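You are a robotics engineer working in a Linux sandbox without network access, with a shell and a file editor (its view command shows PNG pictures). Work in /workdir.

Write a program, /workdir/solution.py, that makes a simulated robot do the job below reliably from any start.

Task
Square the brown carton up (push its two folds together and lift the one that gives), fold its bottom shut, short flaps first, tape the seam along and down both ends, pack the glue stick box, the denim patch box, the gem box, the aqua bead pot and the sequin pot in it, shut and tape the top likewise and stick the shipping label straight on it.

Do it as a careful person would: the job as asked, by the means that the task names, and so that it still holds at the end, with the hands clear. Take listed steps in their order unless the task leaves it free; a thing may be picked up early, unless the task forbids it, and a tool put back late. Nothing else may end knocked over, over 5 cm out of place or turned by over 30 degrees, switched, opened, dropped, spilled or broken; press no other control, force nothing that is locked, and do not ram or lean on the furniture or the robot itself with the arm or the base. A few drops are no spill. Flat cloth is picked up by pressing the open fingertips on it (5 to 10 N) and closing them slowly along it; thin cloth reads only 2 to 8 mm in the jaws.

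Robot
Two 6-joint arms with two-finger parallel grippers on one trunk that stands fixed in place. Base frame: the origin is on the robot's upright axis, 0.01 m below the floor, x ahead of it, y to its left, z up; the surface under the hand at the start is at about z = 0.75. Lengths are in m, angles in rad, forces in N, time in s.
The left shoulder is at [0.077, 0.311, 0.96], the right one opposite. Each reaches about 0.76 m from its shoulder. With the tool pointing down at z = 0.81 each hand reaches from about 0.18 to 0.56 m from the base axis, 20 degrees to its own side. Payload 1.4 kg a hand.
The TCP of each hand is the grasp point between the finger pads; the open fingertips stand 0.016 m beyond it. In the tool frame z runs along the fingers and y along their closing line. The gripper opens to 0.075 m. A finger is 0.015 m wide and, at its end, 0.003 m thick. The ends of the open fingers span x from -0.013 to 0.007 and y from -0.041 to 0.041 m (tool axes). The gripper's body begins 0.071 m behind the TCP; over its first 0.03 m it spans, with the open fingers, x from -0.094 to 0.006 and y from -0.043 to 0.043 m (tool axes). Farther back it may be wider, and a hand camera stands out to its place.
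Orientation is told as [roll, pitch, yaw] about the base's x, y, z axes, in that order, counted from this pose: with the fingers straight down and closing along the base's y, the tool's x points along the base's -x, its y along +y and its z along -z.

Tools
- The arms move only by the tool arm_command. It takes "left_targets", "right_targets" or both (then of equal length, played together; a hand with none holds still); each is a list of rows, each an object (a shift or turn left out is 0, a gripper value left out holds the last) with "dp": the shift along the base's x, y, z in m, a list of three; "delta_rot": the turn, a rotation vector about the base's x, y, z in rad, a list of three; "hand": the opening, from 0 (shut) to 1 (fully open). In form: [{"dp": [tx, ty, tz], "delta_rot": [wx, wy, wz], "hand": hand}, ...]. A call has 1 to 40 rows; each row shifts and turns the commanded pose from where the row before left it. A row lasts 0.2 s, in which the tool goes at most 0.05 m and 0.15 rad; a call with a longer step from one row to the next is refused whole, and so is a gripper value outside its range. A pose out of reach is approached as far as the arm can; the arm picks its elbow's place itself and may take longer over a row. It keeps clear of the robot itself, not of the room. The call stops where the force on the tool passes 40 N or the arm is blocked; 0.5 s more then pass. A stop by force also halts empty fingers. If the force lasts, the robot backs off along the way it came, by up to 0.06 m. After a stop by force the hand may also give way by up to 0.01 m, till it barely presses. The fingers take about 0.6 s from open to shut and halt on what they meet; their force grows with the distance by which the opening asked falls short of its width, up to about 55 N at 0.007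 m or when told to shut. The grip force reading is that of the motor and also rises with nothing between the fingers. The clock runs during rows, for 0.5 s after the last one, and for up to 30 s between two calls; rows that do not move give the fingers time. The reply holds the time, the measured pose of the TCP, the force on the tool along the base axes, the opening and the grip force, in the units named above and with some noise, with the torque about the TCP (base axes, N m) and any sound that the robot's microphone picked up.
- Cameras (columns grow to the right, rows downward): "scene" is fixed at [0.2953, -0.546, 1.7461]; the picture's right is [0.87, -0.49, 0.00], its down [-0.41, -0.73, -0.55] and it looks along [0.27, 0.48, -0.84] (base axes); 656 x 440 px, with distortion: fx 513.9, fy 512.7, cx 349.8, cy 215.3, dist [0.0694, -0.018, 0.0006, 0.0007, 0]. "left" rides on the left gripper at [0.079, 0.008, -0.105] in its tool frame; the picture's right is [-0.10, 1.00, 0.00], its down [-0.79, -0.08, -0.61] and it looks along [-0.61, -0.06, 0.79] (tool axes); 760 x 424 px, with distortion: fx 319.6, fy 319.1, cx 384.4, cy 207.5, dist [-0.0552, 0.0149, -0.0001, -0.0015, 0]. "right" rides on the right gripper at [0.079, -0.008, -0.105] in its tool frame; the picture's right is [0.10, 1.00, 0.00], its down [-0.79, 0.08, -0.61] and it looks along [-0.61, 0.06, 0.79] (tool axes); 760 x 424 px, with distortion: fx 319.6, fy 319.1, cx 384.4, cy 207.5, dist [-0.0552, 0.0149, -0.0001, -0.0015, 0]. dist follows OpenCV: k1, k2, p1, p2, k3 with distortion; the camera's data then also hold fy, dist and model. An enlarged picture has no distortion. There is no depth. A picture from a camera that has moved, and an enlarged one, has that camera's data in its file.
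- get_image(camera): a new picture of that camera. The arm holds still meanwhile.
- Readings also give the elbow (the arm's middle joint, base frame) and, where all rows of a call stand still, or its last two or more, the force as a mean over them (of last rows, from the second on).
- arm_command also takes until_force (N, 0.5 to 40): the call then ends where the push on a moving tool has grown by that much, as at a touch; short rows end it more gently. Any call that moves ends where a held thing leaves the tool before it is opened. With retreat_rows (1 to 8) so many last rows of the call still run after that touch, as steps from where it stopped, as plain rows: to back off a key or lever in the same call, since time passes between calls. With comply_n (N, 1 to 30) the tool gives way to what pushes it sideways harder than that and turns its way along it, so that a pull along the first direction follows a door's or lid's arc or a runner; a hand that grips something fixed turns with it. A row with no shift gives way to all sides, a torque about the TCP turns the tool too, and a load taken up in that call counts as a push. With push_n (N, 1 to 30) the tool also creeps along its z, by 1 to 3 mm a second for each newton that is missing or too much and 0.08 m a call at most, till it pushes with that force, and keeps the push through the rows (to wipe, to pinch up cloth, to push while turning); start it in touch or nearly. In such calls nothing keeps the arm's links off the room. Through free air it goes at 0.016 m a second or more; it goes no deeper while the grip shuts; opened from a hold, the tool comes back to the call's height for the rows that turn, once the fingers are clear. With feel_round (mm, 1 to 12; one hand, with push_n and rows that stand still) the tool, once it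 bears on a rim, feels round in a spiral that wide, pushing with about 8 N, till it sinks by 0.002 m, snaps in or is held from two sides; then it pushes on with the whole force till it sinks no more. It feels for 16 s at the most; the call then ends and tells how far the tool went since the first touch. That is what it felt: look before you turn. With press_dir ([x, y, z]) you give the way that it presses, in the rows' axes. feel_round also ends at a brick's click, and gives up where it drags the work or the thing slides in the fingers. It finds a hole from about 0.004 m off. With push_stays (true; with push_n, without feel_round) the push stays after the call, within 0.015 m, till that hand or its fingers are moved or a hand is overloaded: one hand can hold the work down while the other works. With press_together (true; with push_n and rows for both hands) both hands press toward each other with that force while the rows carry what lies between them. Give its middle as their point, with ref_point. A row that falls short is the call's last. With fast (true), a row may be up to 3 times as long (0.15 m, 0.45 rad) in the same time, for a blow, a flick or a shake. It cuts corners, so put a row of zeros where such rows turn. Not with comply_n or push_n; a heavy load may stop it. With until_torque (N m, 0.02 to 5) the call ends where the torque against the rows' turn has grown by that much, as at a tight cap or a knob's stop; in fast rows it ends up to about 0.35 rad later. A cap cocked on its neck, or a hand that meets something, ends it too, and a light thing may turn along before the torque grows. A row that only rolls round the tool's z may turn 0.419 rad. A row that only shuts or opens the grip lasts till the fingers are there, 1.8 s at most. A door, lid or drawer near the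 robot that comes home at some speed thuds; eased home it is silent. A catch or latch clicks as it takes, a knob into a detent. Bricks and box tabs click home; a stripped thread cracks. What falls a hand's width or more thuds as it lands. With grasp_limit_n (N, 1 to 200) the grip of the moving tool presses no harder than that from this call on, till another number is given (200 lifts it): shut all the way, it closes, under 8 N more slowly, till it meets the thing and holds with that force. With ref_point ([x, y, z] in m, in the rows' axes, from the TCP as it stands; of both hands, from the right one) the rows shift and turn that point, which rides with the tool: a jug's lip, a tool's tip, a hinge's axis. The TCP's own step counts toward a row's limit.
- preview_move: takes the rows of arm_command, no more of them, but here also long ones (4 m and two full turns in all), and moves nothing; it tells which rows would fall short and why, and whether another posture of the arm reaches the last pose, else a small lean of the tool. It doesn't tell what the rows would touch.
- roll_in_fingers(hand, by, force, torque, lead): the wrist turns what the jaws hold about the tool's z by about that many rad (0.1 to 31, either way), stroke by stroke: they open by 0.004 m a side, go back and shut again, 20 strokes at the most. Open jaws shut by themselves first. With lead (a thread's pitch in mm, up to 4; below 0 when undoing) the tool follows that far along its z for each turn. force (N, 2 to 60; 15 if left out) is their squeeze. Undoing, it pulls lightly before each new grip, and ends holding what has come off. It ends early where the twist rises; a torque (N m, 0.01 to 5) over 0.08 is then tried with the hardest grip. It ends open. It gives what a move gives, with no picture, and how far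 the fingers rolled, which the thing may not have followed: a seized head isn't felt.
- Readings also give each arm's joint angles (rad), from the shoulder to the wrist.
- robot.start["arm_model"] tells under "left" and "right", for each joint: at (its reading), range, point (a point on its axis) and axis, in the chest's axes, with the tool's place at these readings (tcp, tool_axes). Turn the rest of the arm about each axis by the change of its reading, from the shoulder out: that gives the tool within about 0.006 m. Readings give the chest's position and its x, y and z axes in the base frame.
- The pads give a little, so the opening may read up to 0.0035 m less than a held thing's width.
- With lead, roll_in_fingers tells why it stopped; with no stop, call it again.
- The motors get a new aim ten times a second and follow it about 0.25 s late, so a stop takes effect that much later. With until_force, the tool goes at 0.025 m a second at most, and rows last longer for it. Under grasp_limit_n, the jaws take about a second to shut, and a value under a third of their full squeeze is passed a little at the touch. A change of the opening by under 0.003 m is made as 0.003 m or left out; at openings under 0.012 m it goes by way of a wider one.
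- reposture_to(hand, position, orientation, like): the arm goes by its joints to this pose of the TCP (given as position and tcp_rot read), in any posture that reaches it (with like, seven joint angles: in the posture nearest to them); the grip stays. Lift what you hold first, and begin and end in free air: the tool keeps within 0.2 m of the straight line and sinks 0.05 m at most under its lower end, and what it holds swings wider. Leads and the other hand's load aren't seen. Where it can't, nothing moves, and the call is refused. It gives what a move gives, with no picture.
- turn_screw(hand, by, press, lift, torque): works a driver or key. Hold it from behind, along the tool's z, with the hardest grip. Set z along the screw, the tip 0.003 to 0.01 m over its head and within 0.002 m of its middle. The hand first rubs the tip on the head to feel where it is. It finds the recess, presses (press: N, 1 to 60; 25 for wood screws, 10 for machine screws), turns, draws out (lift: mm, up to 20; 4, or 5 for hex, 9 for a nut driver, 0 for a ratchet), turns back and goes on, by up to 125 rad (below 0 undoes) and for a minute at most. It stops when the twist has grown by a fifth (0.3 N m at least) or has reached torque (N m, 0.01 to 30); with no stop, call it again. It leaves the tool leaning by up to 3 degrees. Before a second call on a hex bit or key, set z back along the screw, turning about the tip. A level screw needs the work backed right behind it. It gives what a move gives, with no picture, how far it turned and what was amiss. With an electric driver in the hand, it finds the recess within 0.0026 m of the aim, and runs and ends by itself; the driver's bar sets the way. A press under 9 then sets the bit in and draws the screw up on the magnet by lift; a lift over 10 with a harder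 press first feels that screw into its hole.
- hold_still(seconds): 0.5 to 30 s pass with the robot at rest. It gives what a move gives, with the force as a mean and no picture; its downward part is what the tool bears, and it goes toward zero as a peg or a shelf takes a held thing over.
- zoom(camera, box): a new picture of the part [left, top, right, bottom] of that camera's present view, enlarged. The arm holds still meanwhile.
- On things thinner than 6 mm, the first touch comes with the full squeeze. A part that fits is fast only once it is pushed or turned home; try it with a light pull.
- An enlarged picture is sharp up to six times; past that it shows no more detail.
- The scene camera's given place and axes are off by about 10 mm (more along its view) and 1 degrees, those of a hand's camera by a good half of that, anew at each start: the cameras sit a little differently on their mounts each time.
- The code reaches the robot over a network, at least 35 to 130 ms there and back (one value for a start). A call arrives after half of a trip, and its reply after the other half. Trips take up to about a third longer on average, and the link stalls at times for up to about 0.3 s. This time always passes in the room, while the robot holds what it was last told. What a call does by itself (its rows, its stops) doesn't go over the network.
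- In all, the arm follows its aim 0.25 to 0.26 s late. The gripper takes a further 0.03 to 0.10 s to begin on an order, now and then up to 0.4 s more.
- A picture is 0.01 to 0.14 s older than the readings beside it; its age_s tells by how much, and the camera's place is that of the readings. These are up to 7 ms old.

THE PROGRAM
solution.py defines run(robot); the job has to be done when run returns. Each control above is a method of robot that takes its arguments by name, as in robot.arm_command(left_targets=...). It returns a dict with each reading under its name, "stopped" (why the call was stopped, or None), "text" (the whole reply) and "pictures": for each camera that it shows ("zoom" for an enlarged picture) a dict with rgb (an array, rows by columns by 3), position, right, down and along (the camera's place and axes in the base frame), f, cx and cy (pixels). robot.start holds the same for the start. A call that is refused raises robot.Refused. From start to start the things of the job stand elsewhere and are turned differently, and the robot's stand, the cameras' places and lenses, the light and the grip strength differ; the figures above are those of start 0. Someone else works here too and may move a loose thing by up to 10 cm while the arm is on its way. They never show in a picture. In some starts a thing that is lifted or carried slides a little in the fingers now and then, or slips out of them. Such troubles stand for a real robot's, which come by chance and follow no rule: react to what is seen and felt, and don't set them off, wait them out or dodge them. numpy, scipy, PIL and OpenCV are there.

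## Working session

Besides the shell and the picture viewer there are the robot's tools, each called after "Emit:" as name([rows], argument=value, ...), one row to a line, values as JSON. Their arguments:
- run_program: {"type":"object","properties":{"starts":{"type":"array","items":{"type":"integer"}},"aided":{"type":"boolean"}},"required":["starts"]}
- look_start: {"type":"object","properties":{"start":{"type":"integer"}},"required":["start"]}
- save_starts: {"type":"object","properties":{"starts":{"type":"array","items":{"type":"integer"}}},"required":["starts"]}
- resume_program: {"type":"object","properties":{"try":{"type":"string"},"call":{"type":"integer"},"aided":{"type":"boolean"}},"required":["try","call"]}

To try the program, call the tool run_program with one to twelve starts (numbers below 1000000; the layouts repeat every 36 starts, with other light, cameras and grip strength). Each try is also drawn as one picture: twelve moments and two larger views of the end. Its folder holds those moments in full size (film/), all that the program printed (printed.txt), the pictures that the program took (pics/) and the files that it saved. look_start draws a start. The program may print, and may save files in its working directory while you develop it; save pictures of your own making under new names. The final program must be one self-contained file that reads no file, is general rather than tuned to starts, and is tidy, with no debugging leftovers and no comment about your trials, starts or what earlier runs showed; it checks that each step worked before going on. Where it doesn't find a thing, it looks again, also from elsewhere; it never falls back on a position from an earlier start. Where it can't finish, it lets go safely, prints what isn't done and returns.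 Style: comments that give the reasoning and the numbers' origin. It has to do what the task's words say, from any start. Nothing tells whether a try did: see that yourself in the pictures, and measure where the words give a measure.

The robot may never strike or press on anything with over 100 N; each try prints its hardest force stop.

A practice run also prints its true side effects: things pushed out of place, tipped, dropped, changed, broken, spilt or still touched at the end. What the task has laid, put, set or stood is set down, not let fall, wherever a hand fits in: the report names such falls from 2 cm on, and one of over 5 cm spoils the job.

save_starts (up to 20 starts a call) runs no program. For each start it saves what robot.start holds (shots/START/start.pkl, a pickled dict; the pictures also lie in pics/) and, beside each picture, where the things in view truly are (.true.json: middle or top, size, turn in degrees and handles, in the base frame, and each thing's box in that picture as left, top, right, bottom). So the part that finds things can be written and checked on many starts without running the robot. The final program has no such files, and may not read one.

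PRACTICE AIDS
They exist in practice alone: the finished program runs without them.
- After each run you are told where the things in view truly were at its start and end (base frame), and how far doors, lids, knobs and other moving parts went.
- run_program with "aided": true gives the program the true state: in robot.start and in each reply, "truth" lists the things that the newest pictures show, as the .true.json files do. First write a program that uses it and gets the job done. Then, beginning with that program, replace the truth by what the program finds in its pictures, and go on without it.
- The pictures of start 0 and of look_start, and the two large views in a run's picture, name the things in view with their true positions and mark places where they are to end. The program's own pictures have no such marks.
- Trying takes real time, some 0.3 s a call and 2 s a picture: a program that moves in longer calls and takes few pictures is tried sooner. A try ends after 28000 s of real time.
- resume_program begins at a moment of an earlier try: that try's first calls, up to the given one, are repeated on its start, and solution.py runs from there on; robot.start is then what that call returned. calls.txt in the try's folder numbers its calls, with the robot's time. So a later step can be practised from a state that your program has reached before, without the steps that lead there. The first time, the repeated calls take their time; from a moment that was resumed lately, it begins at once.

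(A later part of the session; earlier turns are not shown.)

Emit:
run_program(starts=[2,12,28,18,22,31], aided=true)

```text
start 2: the program ran to its end; ended at 654 s after 330 calls; force stops 3, the hardest at 43 N; side effects: none; picture: runs/064_start2/film.png
truly, at the start (base frame, m): brown carton middle [0.448, 0.097, 0.743], turned -87.0 degrees; glue stick box middle [0.389, 0.377, 0.761], turned 85.0 degrees; brown carton inside top [0.403, 0.095, 0.83], turned -87.0 degrees; denim patch box middle [0.469, 0.37, 0.76], turned 85.0 degrees; gem box middle [0.55, 0.363, 0.762], turned 85.0 degrees; aqua bead pot middle [0.624, 0.312, 0.768], turned 85.0 degrees; sequin pot middle [0.632, 0.401, 0.768], turned 85.0 degrees; shipping label middle [0.67, -0.236, 0.816], turned -87.0 degrees; brown carton front bottom flap middle [0.354, 0.092, 0.743], turned to 0.0 degrees (shut 90.0, open 0.0); brown carton back bottom flap middle [0.363, -0.077, 0.753], turned to 0.0 degrees (shut 90.0, open 0.0); brown carton left bottom flap middle [0.356, 0.128, 0.75], turned to 0.0 degrees (shut 90.0, open 0.0); brown carton right bottom flap middle [0.369, -0.112, 0.746], turned to -0.0 degrees (shut 90.0, open 0.0); brown carton back wall middle [0.457, -0.072, 0.753], turned to 178.0 degrees (shut 90.0, open 0.0); brown carton left wall middle [0.446, 0.132, 0.75], turned to 2.0 degrees (shut 90.0, open 0.0); brown carton right wall middle [0.459, -0.108, 0.746], turned to 2.0 degrees (shut 90.0, open 0.0); brown carton front top flap middle [0.541, 0.102, 0.743], turned to 0.0 degrees (shut 90.0, open 0.0)
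truly, at the end (base frame, m): brown carton middle [0.531, 0.065, 0.878], turned 152.0 degrees; glue stick box middle [0.412, 0.327, 0.761], turned 78.0 degrees; brown carton inside top [0.491, -0.011, 0.922], turned 152.0 degrees; denim patch box middle [0.489, 0.364, 0.76], turned 77.0 degrees; gem box middle [0.55, 0.366, 0.762], turned 84.0 degrees; aqua bead pot middle [0.623, 0.314, 0.768], turned 84.0 degrees; sequin pot middle [0.632, 0.403, 0.768], turned 84.0 degrees; shipping label middle [0.67, -0.236, 0.816], turned -87.0 degrees; red tape gun middle [0.415, -0.512, 0.77], turned 41.0 degrees; order board middle [0.508, 0.371, 0.745], turned 84.0 degrees; brown carton right bottom flap middle [0.349, 0.08, 0.968], turned to 1.2 degrees (shut 90.0, open 0.0); brown carton right wall middle [0.348, 0.081, 0.878], turned to 56.0 degrees (shut 90.0, open 0.0); denim shorts middle [0.59, 0.604, 0.775], its own corners (two of the hem, then the upper outer ends) [[0.582, 0.558, 0.742], [0.711, 0.574, 0.742], [0.705, 0.678, 0.747], [0.555, 0.696, 0.743]], the middle of its top edge [0.665, 0.629, 0.742], 18% lying open
truly, parts that move: brown carton front bottom flap turns from 90 (shut) to 0 (open) degrees: 0 at the start, -4.9 to 0.8 on the way, -0.9 at the end; brown carton back bottom flap turns from 90 (shut) to 0 (open) degrees: 0 at the start, -4.6 to 1.9 on the way, -1 at the end; brown carton left bottom flap turns from 90 (shut) to 0 (open) degrees: 0 at the start, -0.6 to 11.3 on the way, -0.1 at the end; brown carton right bottom flap turns from 90 (shut) to 0 (open) degrees: -0 at the start, -0 to 10.9 on the way, 1.2 at the end; brown carton back wall turns from 90 (shut) to 0 (open) degrees: 178 at the start, 45 to 178 on the way, 124 at the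 end; brown carton left wall turns from 90 (shut) to 0 (open) degrees: 2 at the start, 2 to 135 on the way, 56 at the end; brown carton right wall turns from 90 (shut) to 0 (open) degrees: 2 at the start, 2 to 135 on the way, 56 at the end; brown carton front top flap turns from 90 (shut) to 0 (open) degrees: 0 at the start, -0.5 to 1.9 on the way, -0.3 at the end

start 12: the program ran to its end; ended at 1606 s after 763 calls; force stops 5, the hardest at 47 N; side effects: none; picture: runs/064_start12/film.png
truly, at the start (base frame, m): brown carton middle [0.424, -0.03, 0.735], turned -83.0 degrees; glue stick box middle [0.563, 0.27, 0.754], turned -80.0 degrees; brown carton inside top [0.38, -0.036, 0.822], turned -83.0 degrees; denim patch box middle [0.484, 0.256, 0.753], turned -80.0 degrees; gem box middle [0.403, 0.241, 0.755], turned -80.0 degrees; aqua bead pot middle [0.319, 0.271, 0.761], turned -80.0 degrees; sequin pot middle [0.335, 0.183, 0.761], turned -80.0 degrees; shipping label middle [0.633, -0.336, 0.809], turned -83.0 degrees; brown carton front bottom flap middle [0.331, -0.042, 0.735], turned to 0.0 degrees (shut 90.0, open 0.0); brown carton left bottom flap middle [0.33, -0.007, 0.742], turned to 0.0 degrees (shut 90.0, open 0.0); brown carton left wall middle [0.419, 0.005, 0.742], turned to 2.0 degrees (shut 90.0, open 0.0); brown carton back bottom flap middle [0.353, -0.211, 0.745], turned to 0.0 degrees (shut 90.0, open 0.0); brown carton back wall middle [0.446, -0.198, 0.745], turned to 178.0 degrees (shut 90.0, open 0.0); brown carton right bottom flap middle [0.362, -0.245, 0.738], turned to -0.0 degrees (shut 90.0, open 0.0); brown carton left top flap middle [0.509, 0.017, 0.742], turned to 0.0 degrees (shut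 90.0, open 0.0); brown carton right wall middle [0.451, -0.233, 0.738], turned to 2.0 degrees (shut 90.0, open 0.0)
truly, at the end (base frame, m): brown carton middle [0.5, 0.033, 0.786], turned -29.0 degrees; shipping label middle [0.633, -0.336, 0.809], turned -83.0 degrees; red tape gun middle [0.412, -0.528, 0.763], turned 34.0 degrees; denim shorts middle [0.534, 0.485, 0.767], its own corners (two of the hem, then the upper outer ends) [[0.528, 0.439, 0.735], [0.657, 0.461, 0.735], [0.645, 0.565, 0.739], [0.495, 0.575, 0.736]], the middle of its top edge [0.607, 0.513, 0.735], 18% lying open; order board middle [0.445, 0.258, 0.738], turned -80.0 degrees; brown carton back top flap middle [0.43, -0.087, 0.863], turned to 53.4 degrees (shut 90.0, open 0.0); brown carton back wall middle [0.413, -0.117, 0.786], turned to 88.9 degrees (shut 90.0, open 0.0)
truly, parts that move: brown carton front bottom flap turns from 90 (shut) to 0 (open) degrees: 0 at the start, -3.4 to 90.3 on the way, 90 at the end; brown carton left bottom flap turns from 90 (shut) to 0 (open) degrees: 0 at the start, 0 to 140.8 on the way, 89.7 at the end; brown carton left wall turns from 90 (shut) to 0 (open) degrees: 2 at the start, 2 to 135 on the way, 91.1 at the end; brown carton back bottom flap turns from 90 (shut) to 0 (open) degrees: 0 at the start, -3.7 to 90.3 on the way, 90 at the end; brown carton back wall turns from 90 (shut) to 0 (open) degrees: 178 at the start, 45 to 178 on the way, 88.9 at the end; brown carton right bottom flap turns from 90 (shut) to 0 (open) degrees: -0 at the start, -0 to 136.1 on the way, 89.7 at the end; brown carton left top flap turns from 90 (shut) to 0 (open) degrees: 0 at the start, -25.9 to 141.3 on the way, 88.4 at the end; brown carton right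 wall turns from 90 (shut) to 0 (open) degrees: 2 at the start, 2 to 135 on the way, 91.1 at the end

start 28: the program ran to its end; ended at 639 s after 332 calls; force stops 2, the hardest at 40 N; side effects: none; picture: runs/064_start28/film.png
truly, at the start (base frame, m): brown carton middle [0.493, 0.022, 0.75], turned -91.0 degrees; glue stick box middle [0.617, 0.331, 0.768], turned -80.0 degrees; brown carton inside top [0.449, 0.023, 0.836], turned -91.0 degrees; denim patch box middle [0.538, 0.317, 0.767], turned -80.0 degrees; gem box middle [0.458, 0.303, 0.769], turned -80.0 degrees; aqua bead pot middle [0.373, 0.334, 0.775], turned -80.0 degrees; sequin pot middle [0.389, 0.245, 0.775], turned -80.0 degrees; shipping label middle [0.673, -0.267, 0.823], turned -87.0 degrees; brown carton back bottom flap middle [0.396, -0.145, 0.76], turned to 0.0 degrees (shut 90.0, open 0.0); brown carton front bottom flap middle [0.4, 0.024, 0.75], turned to 0.0 degrees (shut 90.0, open 0.0); brown carton right bottom flap middle [0.399, -0.181, 0.753], turned to -0.0 degrees (shut 90.0, open 0.0); brown carton left bottom flap middle [0.404, 0.059, 0.757], turned to 0.0 degrees (shut 90.0, open 0.0); brown carton back wall middle [0.49, -0.147, 0.76], turned to 178.0 degrees (shut 90.0, open 0.0); brown carton right wall middle [0.489, -0.183, 0.753], turned to 2.0 degrees (shut 90.0, open 0.0); brown carton left wall middle [0.494, 0.057, 0.757], turned to 2.0 degrees (shut 90.0, open 0.0); brown carton back top flap middle [0.583, -0.15, 0.76], turned to 0.0 degrees (shut 90.0, open 0.0)
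truly, at the end (base frame, m): brown carton middle [0.469, 0.036, 0.884], turned 129.0 degrees; glue stick box middle [0.617, 0.331, 0.768], turned -80.0 degrees; brown carton inside top [0.402, -0.02, 0.929], turned 129.0 degrees; denim patch box middle [0.538, 0.317, 0.767], turned -80.0 degrees; gem box middle [0.458, 0.303, 0.769], turned -80.0 degrees; sequin pot middle [0.389, 0.245, 0.775], turned -80.0 degrees; shipping label middle [0.673, -0.267, 0.823], turned -87.0 degrees; red tape gun middle [0.346, -0.601, 0.777], turned -130.0 degrees; brown carton right bottom flap middle [0.307, 0.122, 0.974], turned to 2.6 degrees (shut 90.0, open 0.0); brown carton right wall middle [0.306, 0.124, 0.884], turned to 54.1 degrees (shut 90.0, open 0.0); order board middle [0.499, 0.31, 0.752], turned -80.0 degrees; brown carton right top flap middle [0.306, 0.124, 0.795], turned to -0.9 degrees (shut 90.0, open 0.0); brown carton back bottom flap middle [0.296, 0.022, 0.978], turned to -1.4 degrees (shut 90.0, open 0.0)
truly, parts that move: brown carton back bottom flap turns from 90 (shut) to 0 (open) degrees: 0 at the start, -12.2 to 0.5 on the way, -1.4 at the end; brown carton front bottom flap turns from 90 (shut) to 0 (open) degrees: 0 at the start, -29.3 to 0.1 on the way, -12.6 at the end; brown carton right bottom flap turns from 90 (shut) to 0 (open) degrees: -0 at the start, -0 to 15 on the way, 2.6 at the end; brown carton left bottom flap turns from 90 (shut) to 0 (open) degrees: 0 at the start, 0 to 26.3 on the way, 11.5 at the end; brown carton back wall turns from 90 (shut) to 0 (open) degrees: 178 at the start, 47.3 to 178 on the way, 125.9 at the end; brown carton right wall turns from 90 (shut) to 0 (open) degrees: 2 at the start, 2 to 132.7 on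 the way, 54.1 at the end; brown carton left wall turns from 90 (shut) to 0 (open) degrees: 2 at the start, 2 to 132.7 on the way, 54.1 at the end; brown carton back top flap turns from 90 (shut) to 0 (open) degrees: 0 at the start, -3.7 to 1.5 on the way, 1.5 at the end

start 18: the program ran to its end; ended at 466 s after 230 calls; force stops 0; side effects: none; picture: runs/064_start18/film.png
truly, at the start (base frame, m): brown carton middle [0.465, -0.026, 0.733], turned -97.0 degrees; glue stick box middle [0.618, 0.223, 0.751], turned -101.0 degrees; brown carton inside top [0.42, -0.02, 0.82], turned -97.0 degrees; denim patch box middle [0.54, 0.238, 0.75], turned -101.0 degrees; gem box middle [0.46, 0.254, 0.752], turned -101.0 degrees; aqua bead pot middle [0.392, 0.314, 0.758], turned -101.0 degrees; sequin pot middle [0.374, 0.225, 0.758], turned -101.0 degrees; shipping label middle [0.723, -0.356, 0.806], turned -90.0 degrees; brown carton back bottom flap middle [0.35, -0.182, 0.743], turned to 0.0 degrees (shut 90.0, open 0.0); brown carton front bottom flap middle [0.372, -0.014, 0.733], turned to 0.0 degrees (shut 90.0, open 0.0); brown carton left bottom flap middle [0.38, 0.021, 0.74], turned to 0.0 degrees (shut 90.0, open 0.0); brown carton right bottom flap middle [0.349, -0.217, 0.736], turned to -0.0 degrees (shut 90.0, open 0.0); brown carton back wall middle [0.443, -0.194, 0.743], turned to 178.0 degrees (shut 90.0, open 0.0); brown carton left wall middle [0.469, 0.009, 0.74], turned to 2.0 degrees (shut 90.0, open 0.0); brown carton right wall middle [0.438, -0.229, 0.736], turned to 2.0 degrees (shut 90.0, open 0.0); brown carton back top flap middle [0.536, -0.206, 0.743], turned to 0.0 degrees (shut 90.0, open 0.0)
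truly, at the end (base frame, m): brown carton middle [0.662, 0.101, 0.753], turned -133.0 degrees; glue stick box middle [0.618, 0.223, 0.751], turned -102.0 degrees; brown carton inside top [0.64, 0.121, 0.846], turned -133.0 degrees; denim patch box middle [0.538, 0.214, 0.75], turned -102.0 degrees; gem box middle [0.46, 0.254, 0.752], turned -101.0 degrees; aqua bead pot middle [0.392, 0.313, 0.758], turned -101.0 degrees; sequin pot middle [0.374, 0.225, 0.758], turned -101.0 degrees; shipping label middle [0.723, -0.356, 0.806], turned -90.0 degrees; red tape gun middle [0.377, -0.591, 0.76], turned -110.0 degrees; order board middle [0.501, 0.246, 0.735], turned -101.0 degrees
truly, parts that move: brown carton back bottom flap turns from 90 (shut) to 0 (open) degrees: 0 at the start, -1.1 to 0.8 on the way, -1.1 at the end; brown carton front bottom flap turns from 90 (shut) to 0 (open) degrees: 0 at the start, 0 to 0.6 on the way, 0.5 at the end; brown carton left bottom flap turns from 90 (shut) to 0 (open) degrees: 0 at the start, 0 to 1.5 on the way, 1.4 at the end; brown carton right bottom flap turns from 90 (shut) to 0 (open) degrees: -0 at the start, -0 to 0.2 on the way, 0.2 at the end; brown carton back wall turns from 90 (shut) to 0 (open) degrees: 178 at the start, 45 to 178 on the way, 96.5 at the end; brown carton left wall turns from 90 (shut) to 0 (open) degrees: 2 at the start, 2 to 135 on the way, 83.5 at the end; brown carton right wall turns from 90 (shut) to 0 (open) degrees: 2 at the start, 2 to 135 on the way, 83.5 at the end; brown carton back top flap turns from 90 (shut) to 0 (open) degrees: 0 at the start, 0 to 0.1 on the way, 0.1 at the end

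start 22: the program ran to its end; ended at 1140 s after 551 calls; force stops 2, the hardest at 40 N; side effects: none; picture: runs/064_start22/film.png
truly, at the start (base frame, m): brown carton middle [0.445, 0.067, 0.739], turned -88.0 degrees; glue stick box middle [0.582, 0.352, 0.757], turned -90.0 degrees; brown carton inside top [0.401, 0.065, 0.826], turned -88.0 degrees; denim patch box middle [0.502, 0.352, 0.756], turned -90.0 degrees; gem box middle [0.42, 0.351, 0.758], turned -90.0 degrees; aqua bead pot middle [0.342, 0.396, 0.764], turned -90.0 degrees; sequin pot middle [0.343, 0.306, 0.764], turned -90.0 degrees; shipping label middle [0.676, -0.252, 0.812], turned -88.0 degrees; brown carton front bottom flap middle [0.351, 0.063, 0.739], turned to 0.0 degrees (shut 90.0, open 0.0); brown carton back bottom flap middle [0.358, -0.106, 0.749], turned to 0.0 degrees (shut 90.0, open 0.0); brown carton left bottom flap middle [0.354, 0.099, 0.746], turned to 0.0 degrees (shut 90.0, open 0.0); brown carton right bottom flap middle [0.363, -0.141, 0.742], turned to -0.0 degrees (shut 90.0, open 0.0); brown carton back wall middle [0.452, -0.103, 0.749], turned to 178.0 degrees (shut 90.0, open 0.0); brown carton left wall middle [0.444, 0.102, 0.746], turned to 2.0 degrees (shut 90.0, open 0.0); brown carton right wall middle [0.453, -0.138, 0.742], turned to 2.0 degrees (shut 90.0, open 0.0); brown carton front top flap middle [0.539, 0.07, 0.739], turned to 0.0 degrees (shut 90.0, open 0.0)
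truly, at the end (base frame, m): brown carton middle [0.499, 0.0, 0.913], turned -57.0 degrees; glue stick box middle [0.582, 0.351, 0.757], turned -90.0 degrees; denim patch box middle [0.502, 0.351, 0.756], turned -90.0 degrees; gem box middle [0.42, 0.351, 0.758], turned -90.0 degrees; aqua bead pot middle [0.342, 0.396, 0.764], turned -90.0 degrees; sequin pot middle [0.342, 0.306, 0.764], turned -90.0 degrees; shipping label middle [0.676, -0.252, 0.812], turned -88.0 degrees; red tape gun middle [0.362, -0.585, 0.766], turned -130.0 degrees; order board middle [0.462, 0.351, 0.741], turned -90.0 degrees; brown carton right top flap middle [0.488, -0.149, 0.826], turned to 0.1 degrees (shut 90.0, open 0.0); brown carton left wall middle [0.431, 0.105, 0.826], turned to 92.0 degrees (shut 90.0, open 0.0); brown carton front top flap middle [0.42, -0.051, 0.912], turned to 1.2 degrees (shut 90.0, open 0.0)
truly, parts that move: brown carton front bottom flap turns from 90 (shut) to 0 (open) degrees: 0 at the start, -2.2 to 90.3 on the way, 90.1 at the end; brown carton back bottom flap turns from 90 (shut) to 0 (open) degrees: 0 at the start, -2 to 90.3 on the way, 89.4 at the end; brown carton left bottom flap turns from 90 (shut) to 0 (open) degrees: 0 at the start, -0.1 to 140.5 on the way, 89.9 at the end; brown carton right bottom flap turns from 90 (shut) to 0 (open) degrees: -0 at the start, -0 to 135.8 on the way, 89.9 at the end; brown carton back wall turns from 90 (shut) to 0 (open) degrees: 178 at the start, 45 to 178 on the way, 88 at the end; brown carton left wall turns from 90 (shut) to 0 (open) degrees: 2 at the start, 2 to 135 on the way, 92 at the end; brown carton right wall turns from 90 (shut) to 0 (open) degrees: 2 at the start, 2 to 135 on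 the way, 92 at the end; brown carton front top flap turns from 90 (shut) to 0 (open) degrees: 0 at the start, -0.1 to 2.3 on the way, 1.2 at the end

start 31: the program ran to its end; ended at 657 s after 344 calls; force stops 0; side effects: none; picture: runs/064_start31/film.png
truly, at the start (base frame, m): brown carton middle [0.514, 0.099, 0.746], turned -104.0 degrees; glue stick box middle [0.44, 0.28, 0.764], turned 179.0 degrees; brown carton inside top [0.471, 0.11, 0.832], turned -104.0 degrees; denim patch box middle [0.441, 0.36, 0.763], turned 179.0 degrees; gem box middle [0.443, 0.442, 0.765], turned 179.0 degrees; aqua bead pot middle [0.489, 0.519, 0.771], turned 179.0 degrees; sequin pot middle [0.399, 0.521, 0.771], turned 179.0 degrees; shipping label middle [0.724, -0.162, 0.819], turned -88.0 degrees; brown carton back bottom flap middle [0.381, -0.042, 0.755], turned to 0.0 degrees (shut 90.0, open 0.0); brown carton right bottom flap middle [0.376, -0.077, 0.749], turned to -0.0 degrees (shut 90.0, open 0.0); order board middle [0.442, 0.4, 0.748], turned 179.0 degrees; brown carton front bottom flap middle [0.423, 0.123, 0.746], turned to 0.0 degrees (shut 90.0, open 0.0); brown carton left bottom flap middle [0.436, 0.156, 0.752], turned to 0.0 degrees (shut 90.0, open 0.0); brown carton back wall middle [0.472, -0.065, 0.755], turned to 178.0 degrees (shut 90.0, open 0.0); brown carton right wall middle [0.463, -0.1, 0.749], turned to 2.0 degrees (shut 90.0, open 0.0); brown carton left wall middle [0.523, 0.133, 0.752], turned to 2.0 degrees (shut 90.0, open 0.0)
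truly, at the end (base frame, m): brown carton middle [0.378, -0.039, 0.88], turned -26.0 degrees; glue stick box middle [0.44, 0.28, 0.764], turned 179.0 degrees; brown carton inside top [0.415, 0.04, 0.925], turned -26.0 degrees; denim patch box middle [0.441, 0.36, 0.763], turned 179.0 degrees; gem box middle [0.443, 0.442, 0.765], turned 179.0 degrees; aqua bead pot middle [0.489, 0.519, 0.771], turned 179.0 degrees; sequin pot middle [0.399, 0.521, 0.771], turned 179.0 degrees; shipping label middle [0.724, -0.162, 0.819], turned -88.0 degrees; red tape gun middle [0.437, -0.521, 0.773], turned 40.0 degrees; order board middle [0.442, 0.4, 0.748], turned 179.0 degrees; brown carton left bottom flap middle [0.345, 0.056, 0.97], turned to 1.4 degrees (shut 90.0, open 0.0); brown carton left wall middle [0.344, 0.057, 0.88], turned to 53.6 degrees (shut 90.0, open 0.0); brown carton front bottom flap middle [0.377, -0.039, 0.974], turned to -0.7 degrees (shut 90.0, open 0.0)
truly, parts that move: brown carton back bottom flap turns from 90 (shut) to 0 (open) degrees: 0 at the start, -4.2 to 0 on the way, -1.4 at the end; brown carton right bottom flap turns from 90 (shut) to 0 (open) degrees: -0 at the start, -1.4 to 11.1 on the way, 1.4 at the end; brown carton front bottom flap turns from 90 (shut) to 0 (open) degrees: 0 at the start, -4.6 to 0.1 on the way, -0.7 at the end; brown carton left bottom flap turns from 90 (shut) to 0 (open) degrees: 0 at the start, -2.1 to 11.1 on the way, 1.4 at the end; brown carton back wall turns from 90 (shut) to 0 (open) degrees: 178 at the start, 47 to 178 on the way, 126.4 at the end; brown carton right wall turns from 90 (shut) to 0 (open) degrees: 2 at the start, 2 to 133 on the way, 53.6 at the end; brown carton left wall turns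 from 90 (shut) to 0 (open) degrees: 2 at the start, 2 to 133 on the way, 53.6 at the end; brown carton left top flap turns from 90 (shut) to 0 (open) degrees: 0 at the start, 0 to 0 on the way, 0 at the end
```

```bash
cd /workdir; G='^>' W=170 N=70 dev/L none
```

```text
runs/064_start12
> STEP 0 #0 t=0
> off [-4 0 -4] worst (np.int64(3), 'tape gun')
> STEP 1 #72 t=106
> #84 gun roller [16 0 8] handle err [-18 -4 -5]
> STEP 2 #89 t=152
> #117 C (0.437,-0.156,8) upNone c37 0,0,0,0 0,0,0,0 | moved d[6 -46 -34] r1 c-53 f0@7 | seen d[1 -1 -1] r0 c-0 f3@0 
>P While squaring the carton up: the carton does not stay square.
> #130 C (0.437,-0.156,8) upNone c37 3,0,0,0 2,0,0,0 | moved d[-1 1 1] r0 c0 f2@2 | seen d[1 -1 0] r0 c-0 f5@1 
> #154 C (0.426,-0.084,6) upNone c94 8,0,0,0 -0,0,0,0 | moved d[-2 6 0] r2 c4 f-5@1 | seen d[1 -1 0] r0 c-1 f5@1 
> STEP 3 #154 t=357
> #170 C (0.427,-0.008,61) up0 c85 1,0,-1,0 -5,0,0,0 | moved d[-13 12 1] r1 c-8 f-5@1 | seen d[3 -2 -1] r0 c-1 f-3@2 
> #185 C (0.437,-0.013,1) up0 c85 -1,0,-1,0 -5,0,0,0 | moved d[-3 7 1] r1 c0 f3@2 | seen d[4 0 -1] r0 c1 f-1@0 
> #204 C (0.435,-0.010,5) up0 c88 -2,43,-1,42 -5,0,0,0 | moved d[-6 3 1] r5 c-2 f-10@3 | seen d[3 -1 -1] r1 c-0 f10@3 
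> #224 C (0.436,-0.011,5) up0 c88 -2,83,-1,86 -5,0,0,0 | moved d[-2 0 1] r1 c-2 f-3@1 | seen d[3 -1 -1] r0 c0 f3@1 
> STEP 4 #224 t=513
> #238 C (0.453,-0.020,42) up0 c88 -0,82,-1,86 -5,0,0,0 | moved d[-7 0 1] r0 c-0 f-3@1 | seen d[4 0 -1] r1 c-1 f3@1 
> #276 C (0.446,-0.023,44) up0 c92 53,89,53,89 -5,0,0,0 | moved d[-12 -3 1] r1 c5 f4@1 | seen d[4 -1 -1] r0 c-1 f-10@3 
> STEP 5 #276 t=626
> #280 has_moved tape gun
> #294 gun roller [1 1 2] handle err [3 -2 10]
> #302 gun roller [-1 3 -1] handle err [0 -7 -7]
> #344 C (0.505,-0.006,67) up0 c92 90,90,90,90 1,0,0,0 | moved d[56 19 1] r23 c1 f6@4 | seen d[1 -1 -1] r0 c1 f-6@4 
> STEP 6 #349 t=778
> turn the carton over 3.3
> #371 C (0.496,-0.031,25) upNone c92 90,90,90,90 1,0,0,0 | moved d[-4 5 0] r0 c-1 f6@4 | seen d[2 -2 0] r0 c1 f-2@4 
> STEP 7 #371 t=829
> #385 C (0.427,-0.019,22) up1 c92 90,90,90,90 1,0,1,0 | moved d[7 1 1] r1 c-1 f2@6 | seen d[3 0 -1] r0 c0 f1@4 
> #401 C (0.425,-0.015,22) up1 c92 90,90,90,90 1,-23,1,-23 | moved d[-5 3 1] r0 c-0 f3@7 | seen d[3 1 -1] r0 c0 f2@4 
> #424 C (0.425,-0.016,22) up1 c92 90,90,90,90 1,-23,1,-23 | moved d[-3 -1 1] r0 c-0 f-2@4 | seen d[3 -1 -1] r0 c0 f2@6 
> #446 C (0.424,-0.016,22) up1 c92 90,90,90,90 1,-23,1,-23 | moved d[-4 0 1] r0 c-0 f-2@6 | seen d[3 -1 -1] r0 c0 f2@6 
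> #466 C (0.424,-0.016,22) up1 c92 90,90,90,90 1,-23,1,-23 | moved d[-3 1 1] r0 c-0 f-2@6 | seen d[2 0 -1] r0 c0 f2@6 
> #489 C (0.424,-0.016,22) up1 c92 90,90,90,90 1,-23,1,-23 | moved d[-2 0 1] r0 c-0 f-2@6 | seen d[3 0 -1] r0 c1 f2@6 
> #512 C (0.424,-0.016,22) up1 c92 90,90,90,90 1,-23,1,-23 | moved d[-3 0 1] r0 c-1 f-2@6 | seen d[3 0 -1] r0 c1 f2@6 
> STEP 8 #515 t=1122
> #530 C (0.445,-0.022,40) up1 c92 90,90,90,90 1,-23,1,-23 | moved d[-15 -2 1] r2 c-1 f-2@6 | seen d[2 0 -1] r0 c-0 f1@7 
> #550 C (0.445,-0.022,40) up1 c92 90,90,90,90 0,80,0,86 | moved d[-3 0 1] r0 c2 f-5@5 | seen d[3 -1 -1] r0 c-1 f5@5 
> STEP 9 #550 t=1214
> #588 C (0.461,0.017,59) up1 c92 90,90,90,90 53,89,1,86 | moved d[13 40 1] r19 c0 f-52@6 | seen d[2 -1 -1] r0 c-1 f-3@5 
>P While folding the long top flaps: a long flap stayed up.
> #601 C (0.461,0.017,59) up1 c92 90,90,90,90 53,89,1,86 | moved d[-2 1 1] r0 c1 f3@5 | seen d[1 0 -1] r0 c-1 f-3@5 
> #615 C (0.458,-0.020,43) up1 c92 90,90,90,90 53,89,1,86 | moved d[-2 0 1] r1 c1 f3@5 | seen d[3 -1 -1] r0 c-0 f-3@5 
> #625 C (0.452,-0.043,60) up1 c92 90,90,90,90 42,88,1,86 | moved d[-9 -22 1] r18 c0 f-12@4 | seen d[2 0 -1] r0 c-0 f-2@5 
> #625 has_moved carton
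> #668 C (0.453,-0.042,61) up1 c91 90,90,90,90 53,88,53,88 | moved d[-2 0 0] r1 c0 f3@7 | seen d[2 -2 0] r1 c0 f-6@7 
> STEP 10 #668 t=1467
> #672 has_moved tape gun
> #686 gun roller [2 2 4] handle err [4 -2 11]
> tape the seam 40.0
>P While taping the top: there is no way to tape the seam.
> #703 C (0.453,-0.042,61) up1 c91 90,90,90,90 53,88,53,88 | moved d[-2 2 0] r1 c-0 f6@7 | seen d[2 -1 0] r0 c0 f-6@5 
> #717 gun roller [0 6 9] handle err [3 -2 10]
> tape the seam 40.0
>P While taping the top: there is no way to tape the seam.
> #734 C (0.453,-0.042,61) up1 c91 90,90,90,90 53,88,53,88 | moved d[-2 1 0] r0 c-0 f6@5 | seen d[2 -1 0] r0 c-0 f-7@5 
> #738 has_moved tape gun
> #751 gun roller [-1 1 5] handle err [4 -1 6]
> tape the seam 40.0
>P While taping the top: there is no way to tape the seam.
> GAVE UP 10
runs/064_start18
> STEP 0 #0 t=0
> off [-2 0 -4] worst (np.int64(5), 'label feeder')
> STEP 1 #72 t=107
> #86 gun roller [-1 -1 -3] handle err [1 -2 -5]
> STEP 2 #91 t=156
>P While squaring the carton up: neither fold gives.
> #120 C (0.454,-0.075,-12) upNone c10 1,0,0,0 0,1,0,0 | moved d[3 37 11] r5 c8 f1@0 | seen d[1 -1 0] r0 c-0 f12@0 
> #148 C (0.458,-0.065,-20) upNone c94 13,0,0,0 1,1,0,1 | moved d[2 6 0] r7 c4 f-4@1 | seen d[1 -2 0] r0 c-1 f-13@0 
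> STEP 3 #148 t=301
> #167 C (0.456,-0.054,13) upNone c87 -1,0,0,0 1,-0,0,0 | moved d[-4 6 -1] r8 c-6 f-2@1 | seen d[2 -1 1] r0 c-1 f-4@4 
> carry the carton 4.6
>P While folding the short bottom flaps: the jaws missed the flap.
> #199 C (0.653,0.092,-38) upNone c87 0,0,-1,0 -4,1,0,1 | moved d[195 148 20] r52 c1 f-1@0 | seen d[-195 -148 -20] r52 c-1 f1@0 BAD the carton can't be made out
> slide the carton 36.3
> #209 C (0.663,0.084,-43) upNone c84 0,0,-1,1 -4,1,0,1 | moved d[10 -8 -3] r5 c-3 f1@3 | seen d[2 -1 2] r1 c-0 f4@2 
> #209 has_moved carton
> slide the carton 41.7
>P While folding the short bottom flaps: there is no way to slide the carton.
> #222 C (0.663,0.084,-43) upNone c84 0,0,-1,1 -4,1,0,0 | moved d[-2 1 -2] r1 c0 f-4@2 | seen d[2 -1 2] r2 c-1 f4@2 
> slide the carton 42.5
>P While folding the short bottom flaps: there is no way to slide the carton.
> GAVE UP 3
runs/064_start2
> STEP 0 #0 t=0
> off [-3 -3 -4] worst (np.int64(6), 'label feeder')
> STEP 1 #72 t=111
> #86 gun roller [0 -2 -1] handle err [-7 -3 -3]
> STEP 2 #91 t=160
>P While squaring the carton up: neither fold gives.
> #120 C (0.438,0.041,0) upNone c9 1,0,0,0 0,0,0,0 | moved d[-10 32 10] r2 c7 f1@0 | seen d[-2 0 -1] r0 c-1 f-7@0 
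> #148 C (0.435,0.041,-6) upNone c87 -7,0,0,1 2,-0,0,-3 | moved d[0 -4 0] r6 c-3 f-5@1 | seen d[0 -1 0] r1 c-0 f-2@0 
> STEP 3 #148 t=306
> carry the carton 4.4
> #159 C (0.435,0.041,-6) upNone c87 -8,0,0,1 2,-0,0,-1 | moved d[0 1 0] r1 c0 f1@5 | seen d[0 -1 0] r0 c-0 f-1@5 
> #159 has_moved carton
> carry the carton 6.3
> #170 C (0.435,0.041,-6) upNone c87 -9,0,0,1 2,-0,0,-1 | moved d[0 1 0] r0 c0 f1@5 | seen d[0 0 0] r0 c-0 f-2@0 
> #170 has_moved carton
> carry the carton 4.9
> #184 C (0.443,-0.064,61) up0 c76 0,0,1,1 2,-0,-1,-0 | moved d[3 -14 1] r1 c-11 f11@0 | seen d[2 0 -1] r0 c-0 f-1@3 
> #200 C (0.429,0.005,3) up0 c74 0,0,1,0 2,-0,-1,-0 | moved d[-11 5 1] r3 c-2 f1@2 | seen d[3 0 -1] r0 c-0 f-3@2 
> #219 C (0.422,-0.025,74) up0 c52 -1,1,-1,2 2,-1,1,-0 | moved d[-11 -30 1] r71 c-38 f-51@1 | seen d[2 3 -1] r0 c0 f-4@2 
>P While folding the short bottom flaps: a short flap stayed up.
> #232 C (0.422,-0.025,74) up0 c52 -1,1,-1,2 2,-0,1,-0 | moved d[-2 -3 1] r0 c-0 f4@2 | seen d[5 2 -1] r1 c1 f-4@2 
> #241 C (0.422,-0.025,74) up0 c52 -1,1,-1,2 2,-0,1,-0 | moved d[-5 -2 1] r1 c-1 f4@2 | seen d[5 2 -1] r0 c1 f-4@2 
> #241 has_moved carton
> #255 C (0.431,-0.011,1) up0 c63 1,1,-1,1 2,-1,-1,0 | moved d[-9 -11 1] r1 c10 f4@2 | seen d[2 -1 -1] r0 c-0 f-2@1 
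> #274 C (0.425,-0.045,63) up0 c59 -0,1,-1,-1 2,-1,0,-0 | moved d[-7 -33 1] r62 c-31 f-53@3 | seen d[3 2 -1] r1 c1 f3@3 
>P While folding the short bottom flaps: a short flap stayed up.
> #287 C (0.425,-0.045,63) up0 c59 -0,1,-1,-1 2,-0,-1,-0 | moved d[-3 -2 1] r1 c-1 f-3@3 | seen d[3 1 -1] r0 c1 f-2@3 
> #301 C (0.439,0.012,0) up0 c65 -0,1,-1,-0 2,-1,-1,0 | moved d[-1 12 1] r0 c5 f2@3 | seen d[2 -2 -1] r0 c-1 f-3@1 
> #322 C (0.452,0.020,62) up0 c56 -1,1,-1,-0 2,-0,-1,-0 | moved d[11 9 1] r62 c-34 f-53@3 | seen d[1 -1 -1] r0 c-1 f-3@3 
>P While folding the short bottom flaps: a short flap stayed up.
> GAVE UP 3
runs/064_start22
> STEP 0 #0 t=0
> off [-5 0 -9] worst (np.int64(6), 'label feeder')
> STEP 1 #76 t=107
> #88 gun roller [0 -1 2] handle err [-2 -1 0]
> STEP 2 #93 t=156
>P While squaring the carton up: neither fold gives.
> #123 C (0.441,0.048,-7) upNone c22 1,0,0,0 0,0,0,0 | moved d[-1 67 30] r9 c20 f1@0 | seen d[0 0 -2] r2 c-1 f3@4 
> #142 C (0.422,-0.081,6) upNone c25 1,0,0,-0 3,0,0,0 | moved d[2 -1 5] r1 c4 f3@2 | seen d[-1 0 -1] r0 c-1 f-4@2 
> #164 C (0.410,-0.044,2) upNone c94 1,0,0,-0 2,0,0,1 | moved d[-2 -41 0] r4 c4 f4@2 | seen d[0 -1 0] r0 c-1 f-5@4 
> STEP 3 #164 t=323
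> #175 C (0.410,-0.044,2) upNone c94 -1,0,0,-0 -3,0,0,1 | moved d[0 2 0] r0 c1 f4@2 | seen d[-1 0 0] r0 c-1 f4@1 
> #175 has_moved carton
> carry the carton 3.4
> #186 C (0.410,-0.044,2) upNone c94 1,0,0,-0 -3,0,0,1 | moved d[1 0 0] r0 c1 f-4@1 | seen d[1 0 0] r0 c-1 f-4@0 
> #186 has_moved carton
> carry the carton 3.3
> #200 C (0.427,0.010,61) up0 c86 1,0,-0,-0 1,-1,-0,1 | moved d[-13 10 1] r1 c-7 f4@0 | seen d[1 -1 -1] r1 c-0 f-4@4 
> #214 C (0.435,-0.002,1) up0 c86 -0,0,-0,-0 1,0,-1,1 | moved d[-5 -2 1] r1 c0 f4@4 | seen d[5 -3 -1] r1 c1 f-4@4 
> #233 C (0.433,-0.001,4) up0 c88 -2,44,-2,44 2,0,-1,1 | moved d[-7 5 1] r4 c-2 f-9@1 | seen d[4 1 -1] r1 c-0 f-5@4 
> #253 C (0.435,-0.001,4) up0 c88 -2,82,-2,89 1,0,-1,1 | moved d[-3 -1 1] r0 c-2 f4@4 | seen d[3 -2 -1] r0 c1 f-4@4 
> STEP 4 #253 t=502
> #269 C (0.450,-0.019,42) up0 c88 -0,82,-1,86 1,-1,-1,1 | moved d[-10 1 1] r0 c-1 f3@4 | seen d[4 0 -1] r0 c-1 f-3@4 
> #311 C (0.441,-0.024,44) up0 c92 53,89,53,89 2,-1,-0,1 | moved d[-12 -5 1] r2 c5 f5@4 | seen d[4 -1 -1] r0 c-1 f-10@3 
> STEP 5 #311 t=618
> #315 has_moved tape gun
> #328 gun roller [5 2 -16] handle err [-2 -1 -3]
> #336 gun roller [-1 1 0] handle err [10 3 -8]
> #380 C (0.444,-0.026,44) up0 c92 90,90,90,90 1,-1,0,1 | moved d[-2 -1 1] r0 c1 f4@4 | seen d[3 -1 -1] r0 c-1 f-4@4 
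> STEP 6 #385 t=762
> #406 C (0.337,-0.122,23) upNone c92 90,90,90,90 1,0,-1,1 | moved d[-163 -65 -1] r2 c1 f4@4 | seen d[-33 -19 47] r90 c-1 f-4@4 BAD 
> STEP 7 #406 t=808
> #425 C (0.337,-0.114,26) upNone c92 90,90,90,90 1,0,-1,1 | moved d[-163 -114 -1] r9 c-0 f-0@2 | seen d[3 1 1] r0 c-0 f0@2 
> #444 C (0.399,-0.069,29) upNone c92 90,90,90,90 1,0,-1,1 | moved d[-101 -69 -1] r6 c0 f-0@2 | seen d[3 0 1] r0 c-0 f-2@7 
> #462 C (0.487,-0.013,30) upNone c92 90,90,90,90 1,0,-1,1 | moved d[-13 -13 -2] r5 c-0 f2@7 | seen d[1 -1 1] r1 c1 f-5@5 
> carry the carton 4.5
>P While packing: the left hand was stopped on its way: out of reach.
> #482 C (0.487,-0.013,30) upNone c92 90,90,89,90 1,0,-2,1 | moved d[-1 1 -1] r1 c-1 f5@5 | seen d[0 -1 1] r0 c1 f-5@5 
> #500 C (0.493,0.002,33) upNone c92 90,90,89,90 1,0,-0,1 | moved d[-7 2 0] r2 c-1 f5@5 | seen d[3 0 0] r0 c1 f-2@4 
> #509 C (0.492,0.002,33) upNone c92 90,90,90,90 1,0,-1,1 | moved d[-3 1 0] r0 c-1 f2@4 | seen d[2 0 0] r0 c1 f-1@6 
> #509 has_moved carton
> carry the carton 5.0
>P While packing: the left hand was stopped on its way: out of reach.
> #528 C (0.492,0.002,33) upNone c92 90,90,90,90 1,0,-2,1 | moved d[-2 0 0] r0 c-1 f-1@7 | seen d[1 -1 0] r0 c1 f2@6 
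> #537 C (0.492,0.002,33) upNone c92 90,90,90,90 1,0,-0,1 | moved d[-1 1 0] r0 c-1 f-2@5 | seen d[1 0 0] r0 c1 f-1@6 
> #537 has_moved carton
> carry the carton 9.5
>P While packing: the left hand was stopped on its way: out of reach.
> GAVE UP 7
runs/064_start28
> STEP 0 #0 t=0
> off [3 4 -7] worst (np.int64(4), 'label feeder')
> STEP 1 #72 t=105
> #84 gun roller [17 1 9] handle err [-20 -4 -3]
> STEP 2 #89 t=154
>P While squaring the carton up: neither fold gives.
> #118 C (0.495,-0.019,-4) upNone c9 0,0,0,0 0,0,0,0 | moved d[1 41 9] r2 c7 f0@4 | seen d[-1 -1 0] r0 c-1 f-2@2 
> #135 C (0.443,-0.074,6) upNone c9 0,0,0,0 2,-0,-1,0 | moved d[3 6 -1] r1 c1 f2@2 | seen d[0 -1 1] r0 c-1 f2@3 
> #163 C (0.447,-0.068,2) upNone c86 0,0,0,0 2,0,0,0 | moved d[5 2 -3] r4 c-4 f-2@3 | seen d[-1 2 2] r0 c1 f-2@5 
> STEP 3 #163 t=331
> #178 C (0.445,0.014,-268) up0 c88 0,0,0,0 2,0,-0,0 | moved d[5 14 1] r2 c1 f2@5 | seen d[3 1 -1] r1 c1 f-4@0 
> #192 C (0.440,-0.008,-0) up0 c83 0,0,-1,0 1,0,-0,0 | moved d[0 -8 1] r0 c-6 f4@0 | seen d[0 -1 -1] r180 c-0 f-4@3 BAD 
> #223 C (0.435,-0.008,30) up0 c57 -12,3,-1,11 -0,-1,2,0 | moved d[-5 -1 1] r30 c-33 f-49@1 | seen d[5 1 -1] r30 c33 f49@1 BAD the carton can't be made out
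>P While folding the short bottom flaps: a short flap stayed up.
> #236 C (0.435,-0.008,30) up0 c57 -12,3,-1,11 -0,-1,2,0 | moved d[0 0 1] r0 c-0 f0@0 | seen d[2 -2 -1] r0 c-1 f-3@1 
> #250 C (0.445,0.025,0) up0 c70 -12,3,-0,11 -0,-1,1,0 | moved d[5 25 1] r0 c14 f3@1 | seen d[1 -1 -1] r0 c-1 f3@2 
> #269 C (0.370,0.070,46) up0 c69 -12,1,-1,11 -0,-1,2,0 | moved d[-77 45 1] r45 c-21 f-52@1 | seen d[3 -2 -1] r0 c1 f3@1 
>P While folding the short bottom flaps: a short flap stayed up.
> #282 C (0.370,0.070,46) up0 c69 -12,1,-1,11 -1,-1,0,0 | moved d[-3 2 1] r0 c-1 f-3@1 | seen d[4 -1 -1] r1 c-0 f-5@1 
> #291 C (0.370,0.070,46) up0 c69 -12,1,-1,11 -1,-1,0,0 | moved d[-4 1 1] r1 c0 f5@1 | seen d[4 2 -1] r1 c-2 f-4@1 
> #291 has_moved carton
> #305 C (0.437,0.004,-0) up0 c69 -12,1,-1,11 -1,-1,-0,0 | moved d[-3 4 1] r0 c2 f4@1 | seen d[1 -2 -1] r0 c-0 f-5@1 
> #324 C (0.385,0.033,39) up0 c54 -13,3,-1,12 -0,-1,2,0 | moved d[-52 30 1] r39 c-36 f-50@1 | seen d[2 -3 -1] r0 c0 f-2@3 
>P While folding the short bottom flaps: a short flap stayed up.
> GAVE UP 3
runs/064_start31
> STEP 0 #0 t=0
> off [-12 -2 -5] worst (np.int64(5), 'label feeder')
> STEP 1 #78 t=112
> #92 gun roller [20 0 -6] handle err [-26 -5 -5]
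> STEP 2 #97 t=161
> #116 C (0.445,-0.073,4) upNone c2 0,-0,0,0 0,0,0,0 | moved d[5 7 0] r3 c-0 f0@0 | seen d[-6 -1 2] r1 c2 f3@4 
> #143 C (0.451,-0.025,-1) upNone c89 0,0,0,-0 3,0,0,-0 | moved d[16 5 0] r4 c-1 f1@6 | seen d[0 1 0] r0 c-1 f-5@0 
> STEP 3 #143 t=290
> #153 C (0.449,-0.021,-2) upNone c89 -5,0,0,-0 -0,0,0,-0 | moved d[-3 3 0] r1 c0 f-3@7 | seen d[-1 0 0] r0 c-1 f-8@2 
> #153 has_moved carton
> #171 C (0.450,-0.043,12) upNone c81 -2,0,0,-0 -5,0,0,-0 | moved d[-10 -3 -8] r9 c-7 f8@2 | seen d[2 -2 7] r0 c-2 f3@6 
> #187 C (0.438,0.008,61) up0 c82 0,0,-0,-0 -7,-1,3,-0 | moved d[-2 8 1] r1 c3 f5@0 | seen d[1 3 -1] r1 c0 f-3@1 
> #204 C (0.437,0.001,0) up0 c82 -1,0,-0,-0 -7,-1,3,0 | moved d[-3 1 1] r0 c0 f3@1 | seen d[3 2 -1] r0 c-1 f-3@2 
> #233 C (0.443,0.050,66) up0 c60 0,1,-0,0 0,-1,3,0 | moved d[3 47 1] r66 c-30 f-52@3 | seen d[-3 -47 -1] r66 c30 f52@3 BAD the carton can't be made out
>P While folding the short bottom flaps: a short flap stayed up.
> #246 C (0.443,0.050,66) up0 c60 0,1,-0,0 0,-1,3,0 | moved d[0 0 1] r0 c-0 f0@0 | seen d[1 4 -1] r1 c-1 f-4@0 
> #261 C (0.441,0.012,0) up0 c65 -1,1,-0,0 -0,-1,3,0 | moved d[1 12 1] r0 c6 f2@0 | seen d[0 4 -1] r0 c-2 f-4@2 
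> #285 C (0.461,0.011,54) up0 c63 -2,-1,-1,1 1,-1,3,0 | moved d[20 -6 1] r54 c-27 f-54@1 | seen d[3 1 -1] r1 c-1 f-2@2 
>P While folding the short bottom flaps: a short flap stayed up.
> #298 C (0.461,0.011,54) up0 c63 -2,-1,-1,1 0,-1,3,0 | moved d[-3 -1 1] r1 c1 f2@2 | seen d[2 3 -1] r0 c-2 f-4@3 
> #312 C (0.436,0.003,-1) up0 c62 -1,-1,-1,-0 0,-1,3,0 | moved d[-4 3 1] r1 c1 f3@0 | seen d[3 1 -1] r0 c-1 f-3@2 
> #336 C (0.441,0.001,64) up0 c54 -1,1,-1,1 -0,-1,3,0 | moved d[3 -2 1] r66 c-36 f-51@1 | seen d[3 1 -1] r0 c-1 f-1@2 
>P While folding the short bottom flaps: a short flap stayed up.
> GAVE UP 3
```

```bash
cd /workdir && dev/F | sed -E 's/\([^)]*\)//g; s/ +/ /g' | awk 'NF>1'
```

```text
1 slide:22.5! carry:5.4! 
3 pack-denim-patch-box:4.3! 
4 pack-denim-patch-box:7.0! 
7 slide:12.3! carry:5.0! 
9 slide:5.2! slide:4.6! carry:1.5! turn-over:4.1! slide:4.2! 
10 carry:4.6! stick-label-on:4.6!
11 carry:9.6! turn-over:4.3! slide:1.9! slide:13.2! carry:4.9! carry:6.3! carry:7.9! slide:4.7! slide:6.6!
13 carry:5.0! 
15 carry:4.0! 
18 carry:5.0! 
21 look-at-work:6.5! press-label-on:8.9!
24 carry:5.0! 
29 carry:4.5! 
30 slide:5.3! 
33 carry:7.9! m.01! 
35 stick-label-on:5.4!
```

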